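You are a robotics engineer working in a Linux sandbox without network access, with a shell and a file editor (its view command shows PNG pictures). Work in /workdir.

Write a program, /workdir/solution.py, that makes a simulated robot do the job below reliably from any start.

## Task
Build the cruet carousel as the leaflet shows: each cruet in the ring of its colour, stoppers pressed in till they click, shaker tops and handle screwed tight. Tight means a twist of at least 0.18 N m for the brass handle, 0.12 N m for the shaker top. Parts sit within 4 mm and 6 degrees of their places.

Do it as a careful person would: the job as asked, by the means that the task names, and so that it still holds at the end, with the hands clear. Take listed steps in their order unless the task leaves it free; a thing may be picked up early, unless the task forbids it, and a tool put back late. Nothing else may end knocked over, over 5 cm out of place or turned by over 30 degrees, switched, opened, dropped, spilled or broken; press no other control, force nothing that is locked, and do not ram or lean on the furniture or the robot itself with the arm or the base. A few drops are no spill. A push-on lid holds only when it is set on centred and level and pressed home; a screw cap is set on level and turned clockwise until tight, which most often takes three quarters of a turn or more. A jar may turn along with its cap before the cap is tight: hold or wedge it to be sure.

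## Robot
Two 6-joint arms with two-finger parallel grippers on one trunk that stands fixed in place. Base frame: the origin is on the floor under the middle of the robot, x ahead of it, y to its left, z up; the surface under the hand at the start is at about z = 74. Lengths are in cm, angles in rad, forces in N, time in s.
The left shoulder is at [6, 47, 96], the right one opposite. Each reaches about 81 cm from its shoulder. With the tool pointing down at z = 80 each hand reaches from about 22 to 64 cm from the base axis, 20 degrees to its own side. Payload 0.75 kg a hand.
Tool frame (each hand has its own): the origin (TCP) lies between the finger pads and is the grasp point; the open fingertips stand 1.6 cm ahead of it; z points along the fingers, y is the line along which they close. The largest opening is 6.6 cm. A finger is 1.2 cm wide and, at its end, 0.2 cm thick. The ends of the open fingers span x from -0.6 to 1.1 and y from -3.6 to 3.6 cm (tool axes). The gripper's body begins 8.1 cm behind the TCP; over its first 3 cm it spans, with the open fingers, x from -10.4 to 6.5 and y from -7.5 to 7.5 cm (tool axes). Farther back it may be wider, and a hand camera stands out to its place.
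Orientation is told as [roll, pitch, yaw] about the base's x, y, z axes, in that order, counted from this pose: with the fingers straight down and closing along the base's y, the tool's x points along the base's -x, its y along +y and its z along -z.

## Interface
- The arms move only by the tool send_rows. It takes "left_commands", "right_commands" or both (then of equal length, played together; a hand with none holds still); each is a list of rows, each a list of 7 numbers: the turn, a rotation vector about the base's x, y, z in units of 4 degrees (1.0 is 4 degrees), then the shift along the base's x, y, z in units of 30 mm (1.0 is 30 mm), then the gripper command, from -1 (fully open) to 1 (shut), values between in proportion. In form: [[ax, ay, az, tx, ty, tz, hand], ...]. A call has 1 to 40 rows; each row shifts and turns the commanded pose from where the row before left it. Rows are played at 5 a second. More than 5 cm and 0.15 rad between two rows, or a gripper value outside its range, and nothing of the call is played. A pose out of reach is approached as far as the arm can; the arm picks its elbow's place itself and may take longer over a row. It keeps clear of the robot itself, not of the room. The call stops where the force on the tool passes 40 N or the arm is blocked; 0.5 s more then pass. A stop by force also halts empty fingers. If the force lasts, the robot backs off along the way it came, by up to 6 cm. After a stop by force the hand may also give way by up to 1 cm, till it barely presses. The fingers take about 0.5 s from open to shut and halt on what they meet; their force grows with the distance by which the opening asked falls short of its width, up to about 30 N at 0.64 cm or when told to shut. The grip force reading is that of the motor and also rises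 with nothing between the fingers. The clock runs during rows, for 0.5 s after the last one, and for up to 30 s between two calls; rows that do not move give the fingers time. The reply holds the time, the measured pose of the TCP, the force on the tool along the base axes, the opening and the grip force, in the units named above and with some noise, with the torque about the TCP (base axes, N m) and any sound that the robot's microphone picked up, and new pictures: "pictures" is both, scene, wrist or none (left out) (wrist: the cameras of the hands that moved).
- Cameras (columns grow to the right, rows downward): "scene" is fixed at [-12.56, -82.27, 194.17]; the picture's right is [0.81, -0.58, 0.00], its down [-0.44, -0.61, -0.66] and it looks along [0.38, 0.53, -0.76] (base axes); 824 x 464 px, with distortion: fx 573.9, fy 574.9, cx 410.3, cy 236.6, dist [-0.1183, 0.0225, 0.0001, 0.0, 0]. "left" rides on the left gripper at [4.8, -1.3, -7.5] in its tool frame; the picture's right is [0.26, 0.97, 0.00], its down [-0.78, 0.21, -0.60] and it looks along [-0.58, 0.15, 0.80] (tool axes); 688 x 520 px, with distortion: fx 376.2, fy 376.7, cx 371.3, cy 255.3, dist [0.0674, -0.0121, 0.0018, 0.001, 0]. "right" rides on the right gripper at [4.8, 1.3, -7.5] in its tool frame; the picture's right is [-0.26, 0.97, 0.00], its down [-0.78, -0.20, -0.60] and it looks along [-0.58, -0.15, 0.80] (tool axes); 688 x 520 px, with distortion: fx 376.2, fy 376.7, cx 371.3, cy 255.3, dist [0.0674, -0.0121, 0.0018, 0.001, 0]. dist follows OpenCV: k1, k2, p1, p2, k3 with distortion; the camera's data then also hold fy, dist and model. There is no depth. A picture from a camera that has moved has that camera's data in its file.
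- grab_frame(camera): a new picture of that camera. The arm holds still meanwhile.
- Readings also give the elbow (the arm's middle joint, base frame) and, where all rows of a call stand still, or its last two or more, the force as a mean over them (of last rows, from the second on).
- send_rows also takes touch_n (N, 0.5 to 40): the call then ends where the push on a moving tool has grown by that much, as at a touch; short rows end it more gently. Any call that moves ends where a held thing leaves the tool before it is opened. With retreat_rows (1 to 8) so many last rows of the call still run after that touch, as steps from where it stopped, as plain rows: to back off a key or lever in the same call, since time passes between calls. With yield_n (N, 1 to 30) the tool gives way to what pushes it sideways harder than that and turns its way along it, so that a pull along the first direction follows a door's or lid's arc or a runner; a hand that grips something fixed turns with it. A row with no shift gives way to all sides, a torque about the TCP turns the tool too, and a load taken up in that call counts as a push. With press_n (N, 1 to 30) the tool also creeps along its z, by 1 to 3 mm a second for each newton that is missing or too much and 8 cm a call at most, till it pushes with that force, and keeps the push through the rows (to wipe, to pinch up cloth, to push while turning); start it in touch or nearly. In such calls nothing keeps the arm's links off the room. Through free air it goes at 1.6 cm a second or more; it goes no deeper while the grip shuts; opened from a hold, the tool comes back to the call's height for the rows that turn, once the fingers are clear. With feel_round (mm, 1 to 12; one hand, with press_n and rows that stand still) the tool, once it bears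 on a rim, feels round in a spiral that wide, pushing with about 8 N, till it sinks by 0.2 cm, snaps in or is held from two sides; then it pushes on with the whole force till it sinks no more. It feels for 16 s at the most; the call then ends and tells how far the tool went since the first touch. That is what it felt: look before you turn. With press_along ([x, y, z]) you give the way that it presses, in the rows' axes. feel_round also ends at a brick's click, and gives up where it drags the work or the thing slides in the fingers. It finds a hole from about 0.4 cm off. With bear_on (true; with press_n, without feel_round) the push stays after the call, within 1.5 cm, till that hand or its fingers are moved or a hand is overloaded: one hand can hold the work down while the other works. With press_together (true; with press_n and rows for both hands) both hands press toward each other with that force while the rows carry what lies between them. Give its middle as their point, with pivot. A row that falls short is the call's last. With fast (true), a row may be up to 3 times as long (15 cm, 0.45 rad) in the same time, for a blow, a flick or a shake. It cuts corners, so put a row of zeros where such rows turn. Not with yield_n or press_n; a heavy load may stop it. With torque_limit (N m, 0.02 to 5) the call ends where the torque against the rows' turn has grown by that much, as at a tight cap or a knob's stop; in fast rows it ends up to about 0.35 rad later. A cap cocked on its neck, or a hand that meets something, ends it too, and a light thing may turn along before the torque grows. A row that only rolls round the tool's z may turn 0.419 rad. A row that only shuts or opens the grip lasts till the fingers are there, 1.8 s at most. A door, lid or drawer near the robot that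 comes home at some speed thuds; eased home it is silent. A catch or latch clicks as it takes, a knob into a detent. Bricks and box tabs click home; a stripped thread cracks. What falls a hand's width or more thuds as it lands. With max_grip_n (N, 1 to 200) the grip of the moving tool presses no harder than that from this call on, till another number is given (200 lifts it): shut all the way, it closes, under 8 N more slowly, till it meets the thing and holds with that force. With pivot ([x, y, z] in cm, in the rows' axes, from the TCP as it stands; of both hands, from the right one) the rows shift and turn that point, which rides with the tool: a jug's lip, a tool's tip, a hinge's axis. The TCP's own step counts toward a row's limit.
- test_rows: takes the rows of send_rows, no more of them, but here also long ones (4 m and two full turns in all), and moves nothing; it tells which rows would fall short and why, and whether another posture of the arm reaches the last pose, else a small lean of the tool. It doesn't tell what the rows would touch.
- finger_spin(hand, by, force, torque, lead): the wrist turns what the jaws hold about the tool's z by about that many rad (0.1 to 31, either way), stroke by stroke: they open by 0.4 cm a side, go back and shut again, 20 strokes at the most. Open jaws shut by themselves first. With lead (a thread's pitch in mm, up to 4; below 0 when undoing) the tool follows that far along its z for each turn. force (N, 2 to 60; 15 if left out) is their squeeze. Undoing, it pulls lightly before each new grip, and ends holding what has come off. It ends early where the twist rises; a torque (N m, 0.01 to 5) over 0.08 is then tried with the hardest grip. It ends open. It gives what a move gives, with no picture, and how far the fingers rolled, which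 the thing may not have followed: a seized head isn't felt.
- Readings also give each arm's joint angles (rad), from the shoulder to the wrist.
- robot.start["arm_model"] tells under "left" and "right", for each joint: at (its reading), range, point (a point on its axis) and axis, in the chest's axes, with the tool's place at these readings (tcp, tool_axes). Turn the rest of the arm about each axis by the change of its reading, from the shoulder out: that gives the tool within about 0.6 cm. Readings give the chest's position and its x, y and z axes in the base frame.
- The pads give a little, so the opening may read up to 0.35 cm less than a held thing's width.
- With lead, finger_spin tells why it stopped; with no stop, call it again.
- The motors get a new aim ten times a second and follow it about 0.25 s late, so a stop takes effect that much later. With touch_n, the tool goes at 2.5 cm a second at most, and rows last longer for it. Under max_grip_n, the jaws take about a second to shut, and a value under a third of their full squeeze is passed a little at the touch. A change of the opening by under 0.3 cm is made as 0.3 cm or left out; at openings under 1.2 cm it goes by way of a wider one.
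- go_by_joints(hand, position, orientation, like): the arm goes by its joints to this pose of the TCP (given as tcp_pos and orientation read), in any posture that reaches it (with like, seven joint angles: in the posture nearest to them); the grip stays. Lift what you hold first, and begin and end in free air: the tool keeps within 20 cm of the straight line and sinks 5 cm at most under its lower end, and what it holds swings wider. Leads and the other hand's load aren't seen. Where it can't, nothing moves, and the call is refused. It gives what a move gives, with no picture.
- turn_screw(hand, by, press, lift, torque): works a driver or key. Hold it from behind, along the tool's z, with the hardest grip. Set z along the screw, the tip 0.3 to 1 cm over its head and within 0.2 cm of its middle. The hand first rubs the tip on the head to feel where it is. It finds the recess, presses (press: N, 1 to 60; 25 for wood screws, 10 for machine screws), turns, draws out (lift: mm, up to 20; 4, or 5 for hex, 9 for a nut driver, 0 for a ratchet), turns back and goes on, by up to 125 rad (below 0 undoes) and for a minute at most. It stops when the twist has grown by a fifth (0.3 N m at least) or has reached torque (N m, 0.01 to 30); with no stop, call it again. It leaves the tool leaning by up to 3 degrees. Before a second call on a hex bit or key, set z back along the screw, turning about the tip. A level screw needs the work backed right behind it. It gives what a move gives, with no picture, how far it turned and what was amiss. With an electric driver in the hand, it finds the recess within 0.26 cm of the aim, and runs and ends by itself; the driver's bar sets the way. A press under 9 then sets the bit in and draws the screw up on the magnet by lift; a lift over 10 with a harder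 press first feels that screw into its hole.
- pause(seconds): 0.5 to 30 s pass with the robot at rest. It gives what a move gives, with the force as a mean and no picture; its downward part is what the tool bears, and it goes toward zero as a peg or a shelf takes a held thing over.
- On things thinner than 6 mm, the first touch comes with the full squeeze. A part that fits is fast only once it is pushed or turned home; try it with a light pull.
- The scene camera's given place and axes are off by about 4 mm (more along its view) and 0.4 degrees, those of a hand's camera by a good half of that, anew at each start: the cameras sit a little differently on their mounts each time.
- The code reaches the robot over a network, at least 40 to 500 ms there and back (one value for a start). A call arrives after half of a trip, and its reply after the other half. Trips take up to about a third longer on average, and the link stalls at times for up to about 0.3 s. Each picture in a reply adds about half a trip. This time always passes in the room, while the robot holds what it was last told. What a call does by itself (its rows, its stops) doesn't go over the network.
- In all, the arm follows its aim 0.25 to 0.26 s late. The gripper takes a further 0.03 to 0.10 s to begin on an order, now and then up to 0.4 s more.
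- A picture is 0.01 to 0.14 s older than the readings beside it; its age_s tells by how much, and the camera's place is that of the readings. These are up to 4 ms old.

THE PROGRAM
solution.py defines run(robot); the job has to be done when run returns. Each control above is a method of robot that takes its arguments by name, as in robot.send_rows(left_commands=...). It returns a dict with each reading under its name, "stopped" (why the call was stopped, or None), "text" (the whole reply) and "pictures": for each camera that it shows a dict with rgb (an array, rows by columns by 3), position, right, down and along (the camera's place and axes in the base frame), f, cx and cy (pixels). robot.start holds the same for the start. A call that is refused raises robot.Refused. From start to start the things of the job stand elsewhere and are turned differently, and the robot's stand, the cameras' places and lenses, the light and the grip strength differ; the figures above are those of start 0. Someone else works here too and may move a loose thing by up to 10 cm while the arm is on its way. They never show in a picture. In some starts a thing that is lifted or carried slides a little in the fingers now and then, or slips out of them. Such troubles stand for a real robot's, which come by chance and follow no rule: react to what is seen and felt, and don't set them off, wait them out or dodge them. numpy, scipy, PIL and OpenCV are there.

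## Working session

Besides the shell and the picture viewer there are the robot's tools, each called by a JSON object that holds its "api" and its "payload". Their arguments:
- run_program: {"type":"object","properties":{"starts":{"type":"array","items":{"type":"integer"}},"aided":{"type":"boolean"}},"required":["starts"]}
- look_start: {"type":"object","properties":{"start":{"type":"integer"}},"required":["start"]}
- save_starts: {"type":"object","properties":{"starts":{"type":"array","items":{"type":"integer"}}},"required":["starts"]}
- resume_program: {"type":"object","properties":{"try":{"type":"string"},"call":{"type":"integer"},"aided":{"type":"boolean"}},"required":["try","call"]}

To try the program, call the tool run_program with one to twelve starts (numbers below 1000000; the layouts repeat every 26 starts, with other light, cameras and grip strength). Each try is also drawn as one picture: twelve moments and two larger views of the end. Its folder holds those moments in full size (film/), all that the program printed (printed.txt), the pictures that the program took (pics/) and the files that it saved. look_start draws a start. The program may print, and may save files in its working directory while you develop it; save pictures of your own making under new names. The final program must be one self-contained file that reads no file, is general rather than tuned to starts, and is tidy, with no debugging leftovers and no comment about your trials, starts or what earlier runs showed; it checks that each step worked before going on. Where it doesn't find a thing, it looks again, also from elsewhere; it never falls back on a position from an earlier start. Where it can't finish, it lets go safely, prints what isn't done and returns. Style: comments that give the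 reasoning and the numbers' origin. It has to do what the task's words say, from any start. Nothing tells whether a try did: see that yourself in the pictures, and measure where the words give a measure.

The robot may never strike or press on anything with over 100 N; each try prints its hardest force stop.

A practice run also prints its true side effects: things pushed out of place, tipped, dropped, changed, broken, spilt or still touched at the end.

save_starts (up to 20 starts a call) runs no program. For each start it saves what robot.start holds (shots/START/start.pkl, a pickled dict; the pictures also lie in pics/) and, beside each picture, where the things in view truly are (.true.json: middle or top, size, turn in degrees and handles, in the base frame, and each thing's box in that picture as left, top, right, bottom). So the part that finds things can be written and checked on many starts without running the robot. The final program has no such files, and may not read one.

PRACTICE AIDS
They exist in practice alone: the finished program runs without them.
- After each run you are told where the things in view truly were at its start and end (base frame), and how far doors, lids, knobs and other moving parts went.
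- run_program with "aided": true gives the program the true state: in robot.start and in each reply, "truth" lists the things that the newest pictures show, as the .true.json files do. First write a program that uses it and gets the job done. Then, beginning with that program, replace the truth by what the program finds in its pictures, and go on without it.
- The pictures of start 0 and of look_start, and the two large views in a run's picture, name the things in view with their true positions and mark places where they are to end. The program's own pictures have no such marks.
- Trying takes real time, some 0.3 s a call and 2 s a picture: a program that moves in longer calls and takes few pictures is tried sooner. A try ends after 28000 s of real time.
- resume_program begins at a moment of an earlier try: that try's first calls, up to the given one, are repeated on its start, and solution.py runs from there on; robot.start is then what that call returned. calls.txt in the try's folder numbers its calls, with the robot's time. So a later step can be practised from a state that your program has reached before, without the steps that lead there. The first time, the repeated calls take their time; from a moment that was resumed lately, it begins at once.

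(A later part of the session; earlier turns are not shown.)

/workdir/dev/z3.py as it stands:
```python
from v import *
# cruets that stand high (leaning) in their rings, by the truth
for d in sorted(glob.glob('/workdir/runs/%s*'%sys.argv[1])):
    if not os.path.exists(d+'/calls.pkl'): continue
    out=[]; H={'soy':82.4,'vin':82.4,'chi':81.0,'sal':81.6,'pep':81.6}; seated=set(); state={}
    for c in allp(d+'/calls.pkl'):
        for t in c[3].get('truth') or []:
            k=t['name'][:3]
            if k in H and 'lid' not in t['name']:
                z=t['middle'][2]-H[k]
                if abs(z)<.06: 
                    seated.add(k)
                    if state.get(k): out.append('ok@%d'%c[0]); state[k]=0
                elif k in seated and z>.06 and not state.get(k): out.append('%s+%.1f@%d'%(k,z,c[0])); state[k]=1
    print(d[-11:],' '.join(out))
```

```bash
cd /workdir/dev; sed -i "s/t\['middle'\]/t['centre']/" z3.py; for b in 032_ 029_ 028_ 027_ 031_; do python z3.py $b; done; grep -h -A0 "\.bear.* f 6 " ../runs/032_*/log.txt | cut -c1-110
```

```text
032_start55 sal+0.2@514 ok@515 pep+0.2@571 ok@574 soy+0.1@594 ok@595 soy+0.2@606 vin+0.1@607 pep+0.1@607 ok@608 ok@608 ok@608 sal+0.2@664 pep+0.2@664 ok@667 ok@667 pep+0.7@692 chi+0.2@726 sal+0.2@726 ok@729 ok@729 sal+0.3@739 ok@740 ok@788 pep+0.2@796 ok@797 pep+0.3@810 ok@811 pep+0.1@821 ok@823 chi+0.2@874 ok@875 sal+0.3@895 ok@896 sal+0.5@909 ok@910 sal+0.1@920 ok@922
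032_start57 pep+0.2@621 ok@622 sal+0.2@641 ok@642 soy+0.2@661 ok@662 soy+0.1@674 ok@675 sal+0.1@675 ok@676 chi+0.2@695 ok@696 vin+0.6@792 ok@793 sal+0.1@849 pep+0.1@849 chi+0.1@850 ok@851 ok@852 ok@852 chi+0.1@885 sal+0.1@885 ok@888 ok@888 sal+0.2@906 ok@907 sal+0.1@919 ok@922 pep+0.2@935 ok@936 vin+0.1@948 soy+0.1@949 ok@950 ok@950 sal+0.3@962 ok@963 vin+0.1@982 soy+0.1@983 ok@986 ok@986 pep+0.2@1031 ok@1032 soy+0.1@1044 ok@1045 sal+0.1@1045 ok@1046 pep+0.5@1060 ok@1061 vin+0.1@1071 chi+0.1@1071 ok@1072 ok@1072 pep+0.2@1072 ok@1073 chi+0.1@1093 vin+0.1@1094 ok@1098 ok@1098 pep+0.1@1098 ok@1103
032_start59 soy+0.2@532 ok@533 sal+0.2@533 ok@534 chi+0.1@554 ok@555 vin+0.2@575 ok@576 sal+0.1@629 pep+0.1@629 ok@632 ok@632 pep+0.1@642 vin+0.2@644 ok@644 ok@645 chi+0.1@675 sal+0.1@675 ok@677 ok@677 pep+0.2@695 ok@696 pep+0.6@709 ok@710 pep+0.1@721 ok@722 chi+0.1@737 ok@739 chi+0.1@741 vin+0.1@743 ok@746 ok@746 pep+0.3@775 ok@776 pep+0.3@809 ok@810 sal+0.5@823 ok@824 sal+0.2@835 ok@836 sal+0.1@850 vin+0.1@851 ok@851 ok@852 sal+0.1@859 ok@862
032_start60 pep+0.2@538 ok@539 sal+0.2@558 ok@559 soy+0.2@578 ok@579 soy+0.1@591 ok@592 sal+0.2@592 ok@593 chi+0.2@644 ok@645 vin+0.1@665 ok@666 sal+0.2@718 pep+0.2@718 ok@721 ok@721 sal+0.1@759 pep+0.1@759 ok@760 vin+0.4@761 ok@761 ok@762 chi+0.1@791 sal+0.1@791 ok@794 ok@794 pep+0.2@811 ok@812 pep+0.3@824 ok@825 vin+0.1@837 chi+0.1@837 ok@839 ok@839 pep+0.4@839 ok@840 pep+0.2@851 ok@852 chi+0.1@869 ok@870 chi+0.1@874 vin+0.1@875 ok@876 ok@877 pep+0.1@880 ok@885 pep+0.5@909 ok@910 sal+0.2@945 ok@946 soy+0.2@956 vin+0.2@956 ok@957 ok@957 sal+0.2@957 ok@958
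032_start61 pep+0.1@688 ok@689 chi+0.1@743 ok@746 sal+0.2@818 pep+0.2@818 ok@820 ok@820 soy+0.1@830 sal+0.2@830 pep+0.2@830 ok@831 vin+0.1@831 ok@831 ok@831 ok@832 chi+0.1@865 sal+0.1@865 vin+0.1@867 ok@868 ok@868 ok@868 pep+0.2@895 ok@896 pep+0.7@909 ok@910 pep+0.1@919 ok@921 vin+0.1@931 chi+0.1@931 ok@932 ok@932 pep+0.4@932 ok@933 pep+0.1@940 chi+0.1@943 ok@944 vin+0.1@946 chi+0.2@946 sal+0.1@946 ok@947 ok@947 ok@947 ok@947 pep+0.1@963 ok@966 vin+0.1@1017 chi+0.1@1017 ok@1018 ok@1018 pep+0.2@1018 ok@1019 sal+0.1@1053 ok@1054 sal+0.3@1067 ok@1068 soy+0.2@1078 vin+0.2@1078 ok@1079 ok@1079 sal+0.4@1079 ok@1080 soy+0.1@1095 vin+0.1@1095 sal+0.1@1096 ok@1097 ok@1097 ok@1102
032_start62 sal+0.1@518 ok@519 soy+0.1@551 ok@552 sal+0.2@552 ok@553 chi+0.1@573 ok@574 sal+0.3@649 pep+0.3@649 ok@651 ok@651 pep+0.1@692 ok@693 chi+0.1@726 sal+0.1@726 ok@728 ok@728 pep+0.2@746 ok@747 vin+0.1@759 chi+0.2@759 sal+0.1@759 ok@760 ok@760 ok@760 pep+0.1@760 ok@761 pep+0.1@773 ok@774 pep+0.5@776 ok@777 soy+0.1@787 vin+0.3@787 chi+0.2@787 ok@788 ok@788 ok@788 pep+0.1@788 ok@789 pep+0.1@817 ok@822 sal+0.1@852 ok@853 vin+0.1@865 chi+0.1@865 ok@866 ok@866 pep+0.1@866 ok@867 soy+0.1@880 vin+0.1@880 ok@881 ok@881 soy+0.3@892 vin+0.3@892 ok@893 ok@893 sal+0.1@893 ok@894 sal+0.2@919 ok@924
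032_start63 sal+0.3@465 ok@466 pep+0.3@485 ok@486 sal+0.1@499 ok@500 soy+0.3@523 ok@524 vin+0.1@556 ok@557 pep+0.1@557 ok@558 chi+0.3@580 ok@581 sal+0.2@637 pep+0.2@637 ok@639 ok@639 pep+0.2@664 ok@666 chi+0.2@702 sal+0.2@702 pep+0.1@703 ok@705 ok@705 ok@705 sal+0.2@716 ok@717 pep+0.1@739 ok@740 pep+0.4@753 ok@754 vin+0.2@763 chi+0.1@763 ok@764 ok@764 pep+0.5@764 ok@765 soy+0.2@844 vin+0.3@844 chi+0.1@844 ok@845 ok@845 ok@845 sal+0.1@845 ok@846 soy+0.1@857 vin+0.1@857 ok@859 ok@859 sal+0.1@859 ok@860 sal+0.3@871 ok@872 sal+0.1@896 ok@898
032_start64 pep+0.2@495 ok@496 sal+0.2@518 ok@519 chi+0.3@540 ok@541 chi+0.1@574 soy+0.3@575 ok@575 ok@576 sal+0.1@652 pep+0.1@652 soy+0.1@654 ok@655 ok@655 ok@655 vin+0.1@685 chi+0.2@685 sal+0.2@685 ok@688 ok@688 ok@688 pep+0.1@698 ok@701 pep+0.1@720 ok@721 vin+0.2@733 chi+0.1@733 ok@734 ok@734 pep+0.1@734 ok@735 pep+0.1@747 ok@748 pep+0.2@750 ok@751 vin+0.1@761 chi+0.1@761 ok@762 ok@762 pep+0.2@762 ok@763 chi+0.1@786 ok@787 pep+0.2@818 ok@819 pep+0.2@857 ok@858 sal+0.2@872 ok@873 soy+0.2@883 vin+0.2@883 ok@884 ok@884 sal+0.1@884 ok@885 sal+0.2@912 ok@917
032_start66 pep+0.4@561 ok@562 sal+0.1@581 ok@582 soy+0.1@636 ok@637 soy+0.4@638 ok@639 sal+0.2@714 pep+0.2@714 ok@716 ok@716 chi+0.2@776 sal+0.2@776 pep+0.1@777 ok@778 ok@778 ok@778 soy+0.4@789 ok@790 pep+0.1@809 ok@810 vin+0.1@822 chi+0.1@822 ok@823 ok@823 pep+0.1@823 ok@824 vin+0.1@837 chi+0.1@837 ok@838 ok@838 pep+0.2@839 ok@840 vin+0.2@850 chi+0.2@850 ok@851 ok@851 pep+0.1@851 ok@852 pep+0.1@866 ok@867 pep+0.3@904 ok@905 pep+0.2@937 ok@939 soy+0.2@950 vin+0.1@950 ok@951 ok@952 sal+0.1@952 ok@953 soy+0.2@963 vin+0.2@963 pep+0.1@963 ok@964 ok@964 sal+0.1@964 ok@964 ok@965
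032_start71 pep+0.2@577 ok@578 sal+0.1@597 ok@598 chi+0.2@619 ok@620 chi+0.1@653 ok@656 sal+0.1@731 pep+0.1@731 ok@733 ok@733 chi+0.1@762 sal+0.2@762 ok@765 ok@765 chi+0.1@775 ok@776 pep+0.1@812 ok@813 soy+0.2@826 vin+0.2@826 ok@828 ok@828 sal+0.2@828 ok@829 sal+0.5@839 ok@840 soy+0.1@858 ok@859 sal+0.1@868 ok@871 pep+0.1@902 ok@903 vin+0.2@915 chi+0.2@915 ok@916 ok@916 pep+0.1@916 ok@917 chi+0.1@930 ok@931 pep+0.3@932 ok@933 pep+0.2@944 ok@945 vin+0.1@968 chi+0.1@968 ok@970 ok@971 pep+0.1@972 ok@975 pep+0.1@999 ok@1001 sal+0.2@1022 ok@1027
029_start29 sal+0.1@485 ok@486 pep+0.7@542 ok@545 soy+0.6@578 ok@580 sal+0.1@632 pep+0.1@632 chi+0.1@633 ok@635 ok@635 ok@635
029_start30 soy+0.1@584 ok@587 sal+0.2@605 pep+0.1@605 ok@606 ok@607 chi+0.2@628 ok@629 sal+0.1@664 pep+0.1@664 chi+0.1@665 ok@667 ok@667 ok@667 vin+0.1@698 chi+0.2@698 sal+0.2@698 ok@700 ok@700 ok@700 soy+0.1@710 ok@712 pep+0.1@746 ok@747 pep+0.2@758 ok@759 soy+0.1@768 vin+0.2@768 chi+0.2@768 ok@772 ok@777 ok@777 pep+0.1@777 ok@778 vin+0.2@787 chi+0.2@787 pep+0.1@789 ok@790 ok@790 ok@791 vin+0.2@800 chi+0.2@800 ok@802 ok@802 pep+0.1@802 ok@803 vin+0.2@813 chi+0.2@813 pep+0.1@814 ok@835 ok@835 vin+0.2@858 chi+0.2@858 ok@860 ok@860 ok@861 vin+0.2@870 chi+0.2@870 pep+0.2@871 ok@878 ok@878 sal+0.4@922 ok@923 soy+0.1@933 vin+0.1@933 ok@934 ok@934 sal+0.4@934 ok@935 soy+0.2@945 vin+0.2@945 ok@953 ok@953 sal+0.4@953 ok@954 soy+0.1@979 vin+0.1@979 ok@982 ok@982 vin+0.1@983 soy+0.1@984 sal+0.1@987 ok@993 ok@993
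029_start31 pep+0.1@627 ok@628 soy+0.5@661 ok@664 chi+0.2@741 sal+0.2@741 ok@743 ok@743 sal+0.1@776 pep+0.1@776 ok@780 ok@780 chi+0.1@800 ok@801 pep+0.3@822 ok@823 pep+0.4@834 ok@835 vin+0.2@844 chi+0.2@844 pep+0.1@846 ok@851 ok@851 ok@852 chi+0.1@873 ok@875 sal+0.1@910 ok@911 sal+0.3@922 ok@923 soy+0.2@932 vin+0.2@932 pep+0.1@932 ok@937 sal+0.1@938 ok@945 ok@945 ok@946 soy+0.2@955 vin+0.2@955 pep+0.1@955 ok@957 ok@957 sal+0.1@957 ok@957 ok@958 sal+0.1@992 soy+0.1@993 vin+0.1@993 ok@994 sal+0.1@995 ok@998 ok@1003 sal+0.1@1003 ok@1004 soy+0.1@1005 vin+0.1@1005 ok@1010 ok@1010
029_start35 chi+0.1@701 ok@704 sal+0.2@778 pep+0.2@778 ok@782 ok@782 chi+0.2@810 sal+0.2@810 pep+0.1@810 ok@812 ok@812 ok@812 chi+0.1@822 ok@824 sal+0.5@858 ok@859 sal+0.1@870 ok@871 soy+0.2@880 vin+0.2@880 sal+0.1@885 ok@887 ok@887 ok@888 soy+0.2@897 vin+0.2@897 ok@903 ok@903 soy+0.2@913 vin+0.2@913 sal+0.1@914 ok@919 ok@919 pep+0.6@965 ok@966 pep+0.2@977 ok@978 vin+0.2@987 chi+0.2@987 ok@992 ok@992 pep+0.1@992 ok@993 vin+0.1@1003 chi+0.1@1003 ok@1013 ok@1013 pep+0.3@1013 ok@1014 pep+0.1@1041 ok@1045 pep+0.1@1046 ok@1047 vin+0.2@1056 chi+0.2@1056 ok@1059 ok@1059 vin+0.1@1076 chi+0.1@1076 ok@1080 ok@1080 vin+0.2@1090 chi+0.2@1090 pep+0.1@1091 soy+0.1@1092 ok@1093 ok@1094 pep+0.2@1096 ok@1103 ok@1103
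029_start36 sal+0.1@559 ok@561 sal+0.1@660 pep+0.2@660 ok@662 ok@662 soy+0.1@701 pep+0.9@701 ok@703 ok@715 pep+6.0@741 ok@751 chi+0.2@785 sal+0.2@785 ok@788 ok@788 sal+0.1@798 ok@800 pep+0.1@836 ok@837 pep+0.2@848 ok@849 vin+0.2@858 chi+0.2@858 soy+0.1@859 ok@862 sal+0.1@864 ok@866 ok@866 ok@866 pep+0.2@866 ok@867 soy+0.1@876 vin+0.2@876 chi+0.2@876 pep+0.1@876 ok@882 ok@882 ok@882 soy+0.1@926 vin+0.1@926 ok@928 ok@928 sal+0.3@941 ok@942 soy+0.2@951 vin+0.2@951 ok@955 ok@955 sal+0.2@955 ok@956 soy+0.1@965 vin+0.1@965 ok@973 ok@973 sal+0.2@973 ok@974 soy+0.2@983 vin+0.2@983 ok@987 ok@987 soy+0.1@1016 vin+0.1@1016 ok@1024 ok@1024 sal+0.4@1030
029_start37 sal+0.1@513 ok@515 pep+0.1@568 ok@569 sal+0.2@645 pep+0.2@645 ok@648 ok@648 pep+0.4@673 ok@675 chi+0.2@707 sal+0.2@707 ok@710 ok@710 sal+0.1@719 ok@721 pep+0.1@765 ok@766 pep+0.7@780 ok@781 vin+0.1@791 ok@792 pep+0.2@792 ok@793 vin+0.2@801 chi+0.2@801 soy+0.1@802 pep+0.1@802 ok@805 ok@805 pep+0.1@808 ok@813 ok@813 vin+0.1@814 chi+0.1@814 ok@815 ok@815
029_start44 sal+0.1@593 pep+0.1@593 chi+0.1@594 ok@596 ok@597 ok@597 pep+0.1@636 ok@638 chi+0.1@671 sal+0.1@671 vin+0.1@672 ok@673 ok@673 ok@673 chi+0.1@702 ok@704 pep+0.2@717 ok@718 vin+0.1@727 chi+0.1@727 pep+0.1@733 ok@735 ok@735 ok@736 pep+0.1@757 ok@758 sal+0.2@797 ok@798 sal+0.4@809 ok@810 soy+0.3@819 vin+0.3@819 pep+0.1@820 ok@822 ok@826 ok@826 sal+0.2@826 ok@827 soy+0.3@836 vin+0.3@836 sal+0.1@837 ok@840 ok@840 ok@841 soy+0.3@866 vin+0.3@866 ok@872 ok@872 sal+1.0@872
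029_start45 chi+0.1@651 ok@654 sal+0.1@734 pep+0.1@734 ok@737 ok@737 chi+0.1@767 sal+0.1@767 ok@769 ok@769 chi+0.1@778 ok@780 sal+0.1@815 ok@816 sal+0.3@832 ok@833 sal+0.1@844 ok@845 soy+0.2@854 vin+0.2@854 chi+0.1@857 ok@865 ok@865 ok@865 sal+0.2@865 ok@866 pep+0.6@918 ok@919 pep+0.1@928 ok@930 vin+0.1@938 chi+0.1@938 ok@940 ok@940 pep+0.2@940
029_start46 chi+0.2@638 sal+0.2@638 ok@642 ok@642 sal+0.2@704 pep+0.2@704 ok@705 ok@705 vin+0.1@739 chi+0.1@739 ok@740 ok@740 pep+0.1@752 ok@753 vin+0.1@762 chi+0.1@762 sal+0.1@765 pep+0.1@766 ok@772 ok@772 ok@772 vin+0.1@783 chi+0.1@783 ok@783 ok@784 ok@785 vin+0.1@795 chi+0.1@796 ok@798 ok@798 sal+0.1@846 ok@847 soy+0.2@857 vin+0.1@857 pep+0.1@857 ok@858 ok@858 sal+0.2@858 ok@858 ok@859 soy+0.2@868 vin+0.2@868 chi+0.1@868 ok@869 sal+0.1@870 pep+0.1@870 ok@874 ok@874 ok@874 ok@875 soy+0.2@902 vin+0.2@902 sal+0.1@903 pep+0.1@904 ok@908 chi+0.1@909 ok@917 ok@919 ok@919 ok@919 sal+0.3@920
029_start52 soy+0.1@529 ok@530 chi+0.1@610 sal+0.1@610 ok@612 ok@612 sal+0.2@644 pep+0.2@644 ok@646 ok@646 pep+0.1@690 ok@691 vin+0.1@700 chi+0.1@700 sal+0.1@702 ok@705 ok@705 ok@705 pep+0.2@705 ok@706 vin+0.1@714 chi+0.2@714 sal+0.1@717 pep+0.1@720 ok@725 ok@725 ok@725 ok@726 sal+0.1@773 ok@774 soy+0.1@784 vin+0.1@784 ok@785 ok@785 sal+0.2@785 ok@786 soy+0.2@795 vin+0.3@795 chi+0.1@795 sal+0.2@796 ok@799 ok@799 ok@799
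028_start10 
028_start13 sal+0.1@518 ok@520 sal+0.2@640 pep+0.2@640 ok@643 ok@643 pep+0.1@653 ok@655 chi+0.1@686 sal+0.1@686 ok@689 ok@690 chi+0.1@718 vin+0.1@719 ok@720 ok@720 pep+0.2@732 ok@733 vin+0.2@743 chi+0.2@743 ok@756 ok@756 pep+0.2@777 ok@780 sal+0.2@821 ok@822 soy+0.1@832 vin+0.1@832 ok@833 ok@833 sal+0.1@833 ok@834 soy+0.2@843 vin+0.2@843 ok@847 ok@847 sal+0.1@847 ok@848 soy+0.2@857 vin+0.2@857 ok@872 ok@872 sal+0.2@872 ok@873 soy+0.2@882 vin+0.2@882 ok@894 ok@894 sal+0.1@894 ok@895 soy+0.2@904 vin+0.2@904 ok@914 ok@914 sal+0.2@914 ok@915 soy+0.2@936 vin+0.2@936 ok@939 ok@939 sal+0.1@939 ok@940 soy+0.2@949 vin+0.2@949 ok@970 ok@970 sal+0.2@970 ok@971 soy+0.2@980 vin+0.2@980 ok@990 ok@990 sal+0.2@990 ok@991 soy+0.2@1000 vin+0.2@1000 ok@1003 ok@1003 soy+0.2@1013 vin+0.2@1013 ok@1024 ok@1024 sal+0.3@1024 ok@1025
028_start14 sal+0.1@602 ok@604 sal+0.2@698 pep+0.2@698 ok@701 ok@701 vin+0.1@740 ok@742 chi+0.1@775 sal+0.1@775 ok@777 ok@777 vin+0.1@806 chi+0.1@807 ok@808 ok@808 vin+0.2@819 chi+0.2@819 ok@820 ok@820 pep+0.4@820 ok@821 vin+0.1@829 chi+0.1@829 ok@836 ok@836 vin+0.2@839 chi+0.2@839 ok@843 ok@843 vin+0.1@844 chi+0.1@844 ok@846 ok@846 pep+0.1@846 ok@847 vin+0.2@857 chi+0.2@857 ok@872 ok@872 pep+0.1@872 ok@873 vin+0.1@883 chi+0.1@883 ok@904 ok@904 pep+0.2@904 ok@905 vin+0.2@927 chi+0.2@927 ok@931 ok@931 pep+0.1@931 ok@932 vin+0.2@941 chi+0.2@941 ok@953 chi+0.1@954 ok@960 ok@960 pep+0.1@960 ok@961 vin+0.1@971 chi+0.1@971 ok@980 ok@980 pep+0.1@980 ok@981 vin+0.1@990 chi+0.1@990 ok@1004 chi+0.1@1005 ok@1010 ok@1010 vin+0.1@1011 chi+0.1@1011 ok@1013 ok@1013 vin+0.2@1024 chi+0.2@1024 ok@1025 ok@1025 vin+0.1@1035 chi+0.1@1035 ok@1040 ok@1040 vin+0.1@1048 chi+0.1@1048 ok@1057 ok@1057 vin+0.1@1071 chi+0.1@1071 ok@1074 ok@1074 pep+0.1@1074 ok@1075 vin+0.2@1096 chi+0.2@1096
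028_start15 soy+0.1@567 ok@568 sal+0.1@580 ok@582 sal+0.2@679 pep+0.2@679 ok@682 ok@682 vin+0.1@720 ok@722 chi+0.2@754 sal+0.2@754 ok@756 ok@756 pep+0.1@774 ok@775 vin+0.1@787 chi+0.1@787 ok@789 ok@789 vin+0.2@811 chi+0.2@811 ok@819 ok@819 pep+0.2@819 ok@820 vin+0.2@829 chi+0.2@829 ok@836 ok@836 pep+0.1@836 ok@837 vin+0.2@846 chi+0.2@846 ok@848 ok@848 pep+0.2@869 ok@872 sal+0.3@907 ok@908 soy+0.2@918 vin+0.1@918 ok@919 ok@919 sal+0.2@919 ok@920 soy+0.2@929 vin+0.2@929 ok@932 ok@932 soy+0.2@942 vin+0.2@942 ok@950 ok@950 sal+0.3@950 ok@951
028_start16 pep+1.5@516 ok@524 soy+0.1@579 ok@580 sal+0.1@673 pep+0.1@673 ok@674 ok@674 vin+0.1@705 chi+0.2@705 sal+0.2@705 ok@708 ok@708 ok@708 chi+0.1@725 ok@726 pep+0.3@752 ok@753 vin+0.2@763 chi+0.2@763 ok@771 ok@771 pep+0.1@771 vin+0.2@782 chi+0.2@782 ok@786 ok@786 ok@787 vin+0.2@797 chi+0.2@797 ok@800 ok@800 vin+0.2@810 chi+0.2@810 ok@812 ok@812 vin+0.2@821 chi+0.2@821 ok@834 ok@834 vin+0.1@835 chi+0.1@835 ok@838 ok@839 pep+0.2@845 ok@846 vin+0.2@866 chi+0.2@866 ok@876 ok@876 pep+0.1@879 vin+0.2@881 chi+0.1@881 ok@881 ok@883 ok@883 pep+0.1@883 ok@884 chi+0.1@886 ok@887 pep+0.5@887 ok@888 vin+0.2@898 chi+0.2@898 ok@916 ok@916 pep+0.2@918 ok@919 vin+0.2@929 chi+0.2@929 ok@932 ok@932 vin+0.2@942 chi+0.2@942 ok@954 ok@954 vin+0.1@956 ok@958 vin+0.1@959 ok@961 vin+0.1@965 chi+0.1@965 ok@968 ok@968 pep+0.2@968 ok@969 vin+0.2@979 chi+0.2@979 ok@981 ok@981 chi+0.1@1026 ok@1027 sal+0.2@1054 ok@1055 soy+0.1@1065 vin+0.1@1065 ok@1067 ok@1067 sal+0.1@1067 ok@1068 soy+0.1@1077 vin+0.1@1077 chi+0.1@1083 ok@1087 ok@1087 ok@1087 sal+0.2@1087 ok@1088
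028_start17 sal+0.1@571 ok@572 sal+0.1@573 ok@574 sal+0.1@652 pep+0.1@652 ok@655 ok@655 chi+0.2@716 sal+0.2@716 ok@719 ok@719 chi+0.1@749 vin+0.1@750 ok@751 ok@751 vin+0.1@762 chi+0.1@762 ok@763 ok@763 pep+0.2@763 ok@764 vin+0.2@773 chi+0.2@773 sal+0.1@773 ok@774 sal+0.1@775 ok@783 ok@783 ok@783 vin+0.2@793 chi+0.2@793 sal+0.1@793 ok@795 ok@796 ok@796 vin+0.2@806 chi+0.2@806 sal+0.1@807 ok@808 ok@808 ok@808 chi+0.1@830 ok@832 soy+0.1@879 ok@880 sal+0.4@880 ok@881 soy+0.2@890 vin+0.2@890 ok@892 ok@892 soy+0.1@902 vin+0.1@902 ok@911 ok@911 sal+0.2@911 ok@912
028_start21 sal+0.1@525 ok@527 sal+0.2@622 pep+0.2@622 ok@625 ok@625 pep+0.5@635 ok@637 chi+0.2@668 sal+0.2@668 ok@671 ok@671 pep+0.1@716 ok@717 vin+0.2@727 chi+0.2@727 sal+0.1@730 ok@736 ok@741 ok@741 pep+0.3@741 ok@742 vin+0.2@751 chi+0.2@751 sal+0.1@751 ok@761 ok@761 ok@761 sal+0.1@780 ok@783 sal+0.2@817 ok@818 sal+0.2@829 ok@830 soy+0.2@839 vin+0.2@839 ok@841 ok@841 soy+0.2@850 vin+0.2@850 ok@858 ok@858 sal+0.2@858 ok@859 soy+0.2@868 vin+0.2@868 ok@877 ok@877 sal+0.2@877 ok@878 soy+0.2@887 vin+0.2@887 ok@899 ok@899 sal+0.4@899 ok@900
028_start22 sal+0.1@528 ok@530 sal+0.2@629 pep+0.2@629 ok@632 ok@632 pep+0.1@642 ok@644 chi+0.1@677 sal+0.1@677 ok@679 ok@679 chi+0.1@695 ok@696 chi+0.1@709 ok@710 pep+0.1@722 ok@723 vin+0.2@734 chi+0.2@734 sal+0.1@736 ok@744 sal+0.1@750 ok@754 ok@754 ok@754 pep+0.1@754 ok@755 vin+0.2@765 chi+0.2@765 sal+0.1@765 ok@767 sal+0.1@768 ok@776 ok@776 ok@776 soy+0.1@797 ok@800 sal+0.2@841 ok@842 soy+0.1@852 ok@853 sal+0.2@853 ok@854 soy+0.2@863 vin+0.2@863 chi+0.1@868 ok@873 ok@873 ok@873 sal+0.1@873 ok@874 soy+0.2@883 vin+0.2@883 chi+0.1@883 ok@884 chi+0.1@886 ok@889 ok@889 ok@889 soy+0.2@899 vin+0.2@899 chi+0.1@899 ok@900 chi+0.1@906 ok@909 ok@909 ok@909 soy+0.2@919 vin+0.2@919 ok@921 ok@921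 soy+0.2@934 vin+0.2@934 chi+0.1@934 ok@935 chi+0.1@942 ok@946 ok@946 ok@946 sal+0.1@946 ok@947
028_start23 soy+0.1@612 ok@615 sal+0.1@691 pep+0.1@691 ok@693 ok@693 chi+0.1@750 sal+0.1@750 vin+0.1@751 ok@753 ok@753 ok@753 soy+0.1@763 ok@765 pep+0.2@800 ok@801 pep+0.2@812 ok@813 soy+0.1@822 vin+0.3@822 chi+0.2@822 ok@823 ok@824 ok@824 soy+0.1@833 vin+0.3@833 chi+0.2@833 ok@837 ok@839 ok@839 pep+0.1@839 ok@840 vin+0.2@849 chi+0.2@849 soy+0.1@850 ok@854 ok@854 ok@854 sal+0.1@901 ok@902 soy+0.2@912 vin+0.2@912 ok@913 ok@913 sal+0.1@913 ok@914 soy+0.3@923 vin+0.3@923 pep+0.1@923 ok@924 ok@925 ok@925 soy+0.3@934 vin+0.3@934 pep+0.1@934 ok@936 ok@936 ok@936 soy+0.3@946 vin+0.3@946 pep+0.1@946 ok@953 ok@953 ok@953 soy+0.3@963 vin+0.3@963 pep+0.1@963 ok@964 ok@966 ok@966 soy+0.3@975 vin+0.2@975 ok@977 ok@977 soy+0.1@987 vin+0.1@987 pep+0.1@990 ok@993 ok@993 ok@993
028_start25 soy+0.1@582 ok@585 sal+0.1@657 pep+0.1@657 soy+0.1@658 ok@659 ok@660 ok@660 chi+0.2@715 sal+0.2@715 pep+0.1@716 ok@717 ok@718 ok@718 pep+0.3@753 ok@754 pep+0.4@765 ok@766 vin+0.2@775 chi+0.1@775 soy+0.1@776 ok@780 ok@784 ok@784 pep+0.3@784 ok@785 chi+0.1@806 ok@808 sal+0.1@843 ok@844 sal+0.2@855 ok@856 soy+0.2@865 vin+0.2@865 chi+0.1@869 ok@870 ok@870 ok@870 sal+0.1@870 ok@871 soy+0.1@880 vin+0.1@880 chi+0.1@885 ok@892 ok@892 ok@892 sal+0.3@892 ok@893 soy+0.2@902 vin+0.2@902 ok@904 ok@904 soy+0.2@917 vin+0.2@917 chi+0.1@917 ok@918 ok@919 ok@919 soy+0.2@928 vin+0.2@928 chi+0.1@933 ok@941 ok@943 ok@943 sal+0.2@943 ok@944
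027_start11 sal+0.2@578 ok@579 sal+0.1@590 ok@592 soy+0.1@646 ok@648 sal+0.1@724 pep+0.1@724 ok@726 ok@726 chi+0.1@785 sal+0.1@785 ok@788 ok@788 soy+1.6@789 ok@791 sal+0.5@798 ok@800 vin+0.1@818 chi+0.1@818 ok@819 ok@819 pep+0.1@833 ok@834 vin+0.2@843 chi+0.1@843 ok@848 ok@848 vin+0.1@849 chi+0.1@849 ok@851 ok@851 pep+0.3@851 ok@852 vin+0.2@863 chi+0.2@863 ok@873 ok@873 chi+0.1@895 ok@897 sal+0.1@931 ok@932 soy+0.1@943 vin+0.1@944 ok@945 ok@945 soy+0.1@948 vin+0.1@948 chi+0.1@954 ok@955 ok@955 ok@955 sal+0.4@955
027_start12 chi+0.1@630 ok@631 chi+0.1@665 ok@666 vin+0.2@691 soy+1.5@751 ok@761 soy+1.6@866 ok@875
027_start19 chi+0.2@757 ok@760 chi+0.1@874 ok@875 chi+0.1@895 ok@897 soy+0.1@930 vin+0.1@930 ok@932 ok@932 sal+0.1@932 ok@933 soy+0.1@943 vin+0.1@943 ok@954 ok@954 pep+0.1@990 ok@993 vin+0.2@995 chi+0.2@995 ok@997 ok@997 pep+0.1@997 ok@998 vin+0.1@1008 chi+0.1@1008
/027_start2 soy+0.2@625 vin+0.1@625 pep+0.1@625 ok@627 ok@630 ok@630 sal+0.2@688 pep+0.2@688 ok@691 ok@691 vin+0.1@722 chi+0.1@722 ok@725 ok@725 vin+0.1@736 chi+0.1@736 ok@737 ok@737 chi+0.1@739 vin+0.1@743 ok@746 ok@746 pep+0.1@746 ok@747 soy+0.1@789 vin+0.1@789 ok@791 ok@791 soy+0.2@802 vin+0.1@802 pep+0.1@802 ok@812 ok@812 ok@812
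027_start20 sal+0.1@683 pep+0.1@683 ok@685 ok@686 vin+1.6@687 ok@688 vin+0.1@716 chi+0.2@716 ok@718 ok@718 vin+0.1@729 chi+0.1@729 sal+0.1@738 ok@741 ok@741 ok@741 pep+0.3@741 ok@742 soy+0.3@798 vin+0.2@798 pep+0.1@798 ok@807 ok@807 sal+0.1@807 ok@807 ok@808
/027_start3 sal+0.1@480 ok@482 pep+0.4@535 ok@537 soy+0.2@571 ok@573 sal+0.2@625 pep+0.1@625 chi+0.1@626 ok@628 ok@629 ok@629 pep+0.2@652 ok@654 chi+0.2@684 sal+0.1@684 vin+0.1@685 ok@687 ok@688 ok@688 vin+0.1@755 chi+0.1@755 ok@756 ok@756 pep+0.1@767 vin+0.1@768 chi+0.1@768 ok@780 ok@780 ok@780 sal+0.1@802 ok@803 soy+0.2@895 vin+0.2@895 ok@905 ok@905 sal+0.1@905 ok@906
/027_start6 chi+0.1@661 sal+0.1@661 soy+1.3@665 ok@665 ok@665 ok@666 sal+0.1@697 pep+0.1@697 ok@699 ok@699 vin+2.0@700 ok@701 vin+0.2@729 chi+0.2@729 ok@731 ok@731 chi+0.1@744 vin+0.1@745 ok@751 ok@751 pep+0.1@751 ok@752 soy+0.1@795 vin+0.1@795 ok@796 ok@797 soy+0.2@808 vin+0.2@808 ok@818 ok@818
/027_start7 sal+0.1@598 ok@599 sal+0.1@635 ok@637 soy+0.2@713 sal+0.1@713 pep+0.2@713 ok@716 ok@717 ok@717 sal+0.1@733 pep+0.1@733 ok@734 ok@734 sal+0.2@747 pep+0.2@747 ok@748 ok@748 vin+0.1@758 ok@760
/027_start8 
/027_start9 chi+0.1@673 ok@674 chi+0.1@708 ok@709 vin+0.1@736 ok@737
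/031_start0 
031_start11 pep+0.2@212
031_start13 
031_start14 
031_start18 pep+0.1@162 ok@231 pep+0.1@243
031_start20 
/031_start5 sal+0.1@211 pep+0.2@226 ok@239 pep+0.4@338
/031_start9 
 513  927.9  .bear R miss [-3.1 -3.6 -5.4] F [-3.7 -2.8  6.7] n 29 f 6 w 3.87 tw 0.019
--
 572 1030.6  .bear L miss [1.5 3.3 0.2] F [-1.6  7.2  3.1] n 41 f 6 w 3.85 tw 0.009
--
 606 1101.5  .bear L miss [-7.2  0.1  0.5] F [-10.4   9.7   3.1] n 35 f 6 w 3.85 tw -0.099
--
 692 1259.2  .bear L miss [ 1.2  7.8 -0.9] F [-4.   6.8  4.8] n 34 f 6 w 3.83 tw -0.058
--
 738 1334.8  .bear L miss [-0.4  3.3  0.4] F [-5.6  5.2  9.2] n 23 f 6 w 3.83 tw -0.030
--
 873 1595.1  .bear L miss [ 1.3  4.9 -0.4] F [-4.5  6.1  6.8] n 21 f 6 w 3.81 tw -0.059
--
 674 1177.8  .bear R miss [-2.4 -1.4 -4.9] F [-8.4 -7.8  7.9] n 31 f 6 w 3.86 tw -0.030
--
 920 1602.8    .bear R miss [-3.8 -2.4 -3.5] F [ -7.1 -11.2   6.5] n 41 f 6 w 3.84 tw 0.034
--
 934 1633.4    .bear R miss [ 0.9 -3.9 -2.9] F [-4.4 -6.2  4.9] n 4 f 6 w 3.84 tw 0.032
--
1044 1863.0    .bear L miss [-4.4  0.2 -1.1] F [-7.5  6.5  9. ] n 20 f 6 w 3.86 tw 0.015
--
 532  939.8  .bear R miss [-0.4 -3.5 -0.1] F [-5.5 -6.4  9.7] n 36 f 6 w 3.82 tw 0.017
--
 643 1125.5  .bear R miss [-0.  -2.2 -0.6] F [-6.7 -5.7  7.8] n 38 f 6 w 3.88 tw -0.042
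--
 774 1372.2  .bear R miss [-1.8 -0.1 -1.3] F [-7.5 -7.6  7.5] n 39 f 6 w 3.83 tw -0.030
--
 808 1435.4    .bear R miss [ 3.5 -6.3 -2.3] F [-3.3 -5.9  5.4] n 23 f 6 w 3.86 tw 0.030
--
 591 1086.8  .bear R miss [-2.  -2.6 -2.3] F [-6.1 -6.9  7.1] n 32 f 6 w 3.84 tw 0.037
--
 760 1389.2  .bear R miss [-3.1 -2.6  0.3] F [-6.1 -6.3  7.3] n 38 f 6 w 3.86 tw -0.012
--
 823 1498.9    .bear L miss [-1.  -1.5  0.6] F [ 5.3 -8.2  4.5] n 5 f 6 w 3.86 tw -0.011
--
 908 1687.0  .bear R miss [-2.2 -2.1 -0.6] F [-5.5 -6.   7.3] n 41 f 6 w 3.86 tw 0.020
--
 744 1418.7  .bear R miss [-4.3 -0.2 -5.1] F [-11.8  -5.1   4.2] n 39 f 6 w 3.79 tw 0.003
--
 830 1577.1  .bear R miss [-1.8 -2.9 -3. ] F [-8.5 -8.6  7.5] n 26 f 6 w 3.84 tw -0.027
--
1017 1976.7  .bear R miss [-1.4 -1.9  0.6] F [-8.7 -7.1  9.9] n 35 f 6 w 3.84 tw -0.031
--
1052 2050.5    .bear R miss [-1.4 -3.  -2.1] F [-5.1 -8.2  9.9] n 16 f 6 w 3.82 tw -0.048
--
 551  977.6  .bear R miss [-0.8 -1.4  0.1] F [-8.7 -8.6 10.1] n 34 f 6 w 3.85 tw 0.015
--
 691 1227.0  .bear L miss [2.7 7.3 1.1] F [-3.   7.2  5.4] n 39 f 6 w 3.85 tw -0.037
--
 759 1346.5    .bear L miss [-3.7  1.  -0.9] F [-3.7  5.8  9.6] n 20 f 6 w 3.85 tw -0.006
--
 865 1571.2    .bear R miss [-0.4 -2.6 -0.6] F [ 0.8  1.1 10.8] n 20 f 6 w 3.88 tw -0.020
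--
 498  903.4  .bear L miss [-1.3  0.4 -1.4] F [-6.4  4.4  8.5] n 25 f 6 w 3.84 tw -0.035
--
 556 1005.0  .bear L miss [ 2.3  2.7 -3.2] F [-8.9  7.4  9.4] n 34 f 6 w 3.82 tw 0.005
--
 664 1201.5  .bear L miss [ 4.8  8.5 -2. ] F [0.8 2.8 2.4] n 34 f 6 w 3.88 tw -0.036
--
 715 1291.6  .bear L miss [ 0.9  3.4 -0.8] F [-5.4  5.9  8.6] n 23 f 6 w 3.88 tw -0.008
--
 844 1549.6    .bear L miss [-1.3  0.8 -0.8] F [-3.8  4.7  9.6] n 16 f 6 w 3.88 tw -0.019
--
 574 1283.3  .bear R miss [ 0.7 -3.3  1.7] F [-3.8 -8.2  7.5] n 42 f 6 w 3.85 tw 0.019
--
 699 1530.6  .bear R miss [ 0.1  1.4 -2.8] F [ 4.6  7.6 -0.1] n 36 f 6 w 3.87 tw -0.024
--
 733 1606.2    .bear R miss [-2.5  0.2 -1.6] F [-4.9 -7.4  9.5] n 27 f 6 w 3.85 tw 0.003
--
 817 1827.3  .bear R miss [-2.1 -3.9 -0.3] F [-5.4 -6.4  5.8] n 45 f 6 w 3.83 tw -0.040
--
 856 1913.9    .bear R miss [ 1.8 -4.7 -1. ] F [-3.9 -6.1  8.6] n 27 f 6 w 3.85 tw 0.059
--
 637 1284.6  .bear R miss [-0.6 -2.3 -0.4] F [-5.1 -7.6  8.2] n 43 f 6 w 3.82 tw 0.032
--
 788 1573.3  .bear R miss [-0.5 -2.8 -0.8] F [-7.8 -6.1  7.6] n 35 f 6 w 3.86 tw -0.038
--
 822 1644.4    .bear R miss [-0.2 -0.2 -0.6] F [-5.1 -7.5 10.2] n 20 f 6 w 3.82 tw 0.022
--
 903 1839.5  .bear R miss [-1.2 -2.4 -0.5] F [-7.8 -5.8  7.1] n 36 f 6 w 3.86 tw -0.027
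--
 937 1910.2    .bear R miss [ 3.8 -3.3 -0.2] F [-3.4 -6.2 -1.1] n 20 f 6 w 3.86 tw 0.045
--
 654 1252.5  .bear R miss [-0.4 -1.7 -4.2] F [0.9 2.8 7.7] n 43 f 6 w 3.90 tw 0.026
--
 774 1471.0  .bear R miss [-1.9 -3.6 -2.1] F [-5.6 -9.3  7.7] n 33 f 6 w 3.80 tw 0.039
--
 811 1543.7    .bear R miss [ 0.7 -3.1 -2.1] F [1.9 2.2 1.7] n 20 f 6 w 3.84 tw 0.047
--
 915 1775.0    .bear R miss [-1.6 -2.6 -2.7] F [-3.8 -4.7  9.6] n 20 f 6 w 3.83 tw -0.009
--
 999 1976.4     .bear R miss [ 0.8 -0.2 -2.8] F [ 5.3  7.8 -0.6] n 20 f 6 w 3.86 tw 0.025
```

```bash
cd /workdir; ls dev dev/src; wc -l dev/src/*
```

```text
dev:
ba0.py
build.sh
cache1.pkl
cache24.pkl
cal0.pkl
cal0b.pkl
cal3.pkl
cal9.pkl
cam0.py
cfg
dev.sh
devrun.py
ed.py
err0.py
err1.py
ex1.py
ex10.py
ex11.py
ex12.py
ex13.py
ex14.py
ex15.py
ex16.py
ex17.py
ex18.py
ex2.py
ex3.py
ex4.py
ex5.py
ex6.py
ex7.py
ex8.py
ex9.py
ex_lib.py
exlib.py
go.sh
hand.py
heat.py
kin0.py
lg
lib.py
mkcache.py
mock.py
mont.py
prof.py
sf.py
sh.py
src_old1
src_old2
src_old3
src_old4
src_old5
src_old6
src_old7
stiff.py
stop
t1.py
t10.py
t11.py
t12.py
t13.py
t14.py
t15.py
t16.py
t17.py
t18.py
t19.py
t2.py
t20.py
t21.py
t22.py
t23.py
t24.py
t25.py
t26.py
t27.py
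t28.py
t29.py
t3.py
t30.py
t31.py
t32.py
t33.py
t34.py
t4.py
t5.py
t6.py
t7.py
t8.py
t9.py
tools.py
tops.py
tops2.py
tr.py
tr0b.pkl
u1.py
u2.py
u3.py
u4.py
u5.py
u6.py
v.py
w1.py
w2.py
w3.pkl
w3.py
w4.pkl
w4.py
w5.py
w6.py
w7.py
w8.py
w9.py
wrap.py
x1.py
x2.py
x3.py
y1.py
y2.py
y3.py
y4.py
z1.py
z2.py
z3.py
zz.pyls: cannot access 'dev/src': No such file or directory
wc: 'dev/src/*': No such file or directory
```

```bash
cd /workdir/dev; cat src/l_hands.py
```

```text
cat: src/l_hands.py: No such file or directory
```

```bash
cd /workdir/dev; cat src/m_turn.py
```

```text
cat: src/m_turn.py: No such file or directory
```

```bash
cd /workdir/dev; cat src/z_run.py
```

```text
cat: src/z_run.py: No such file or directory
```

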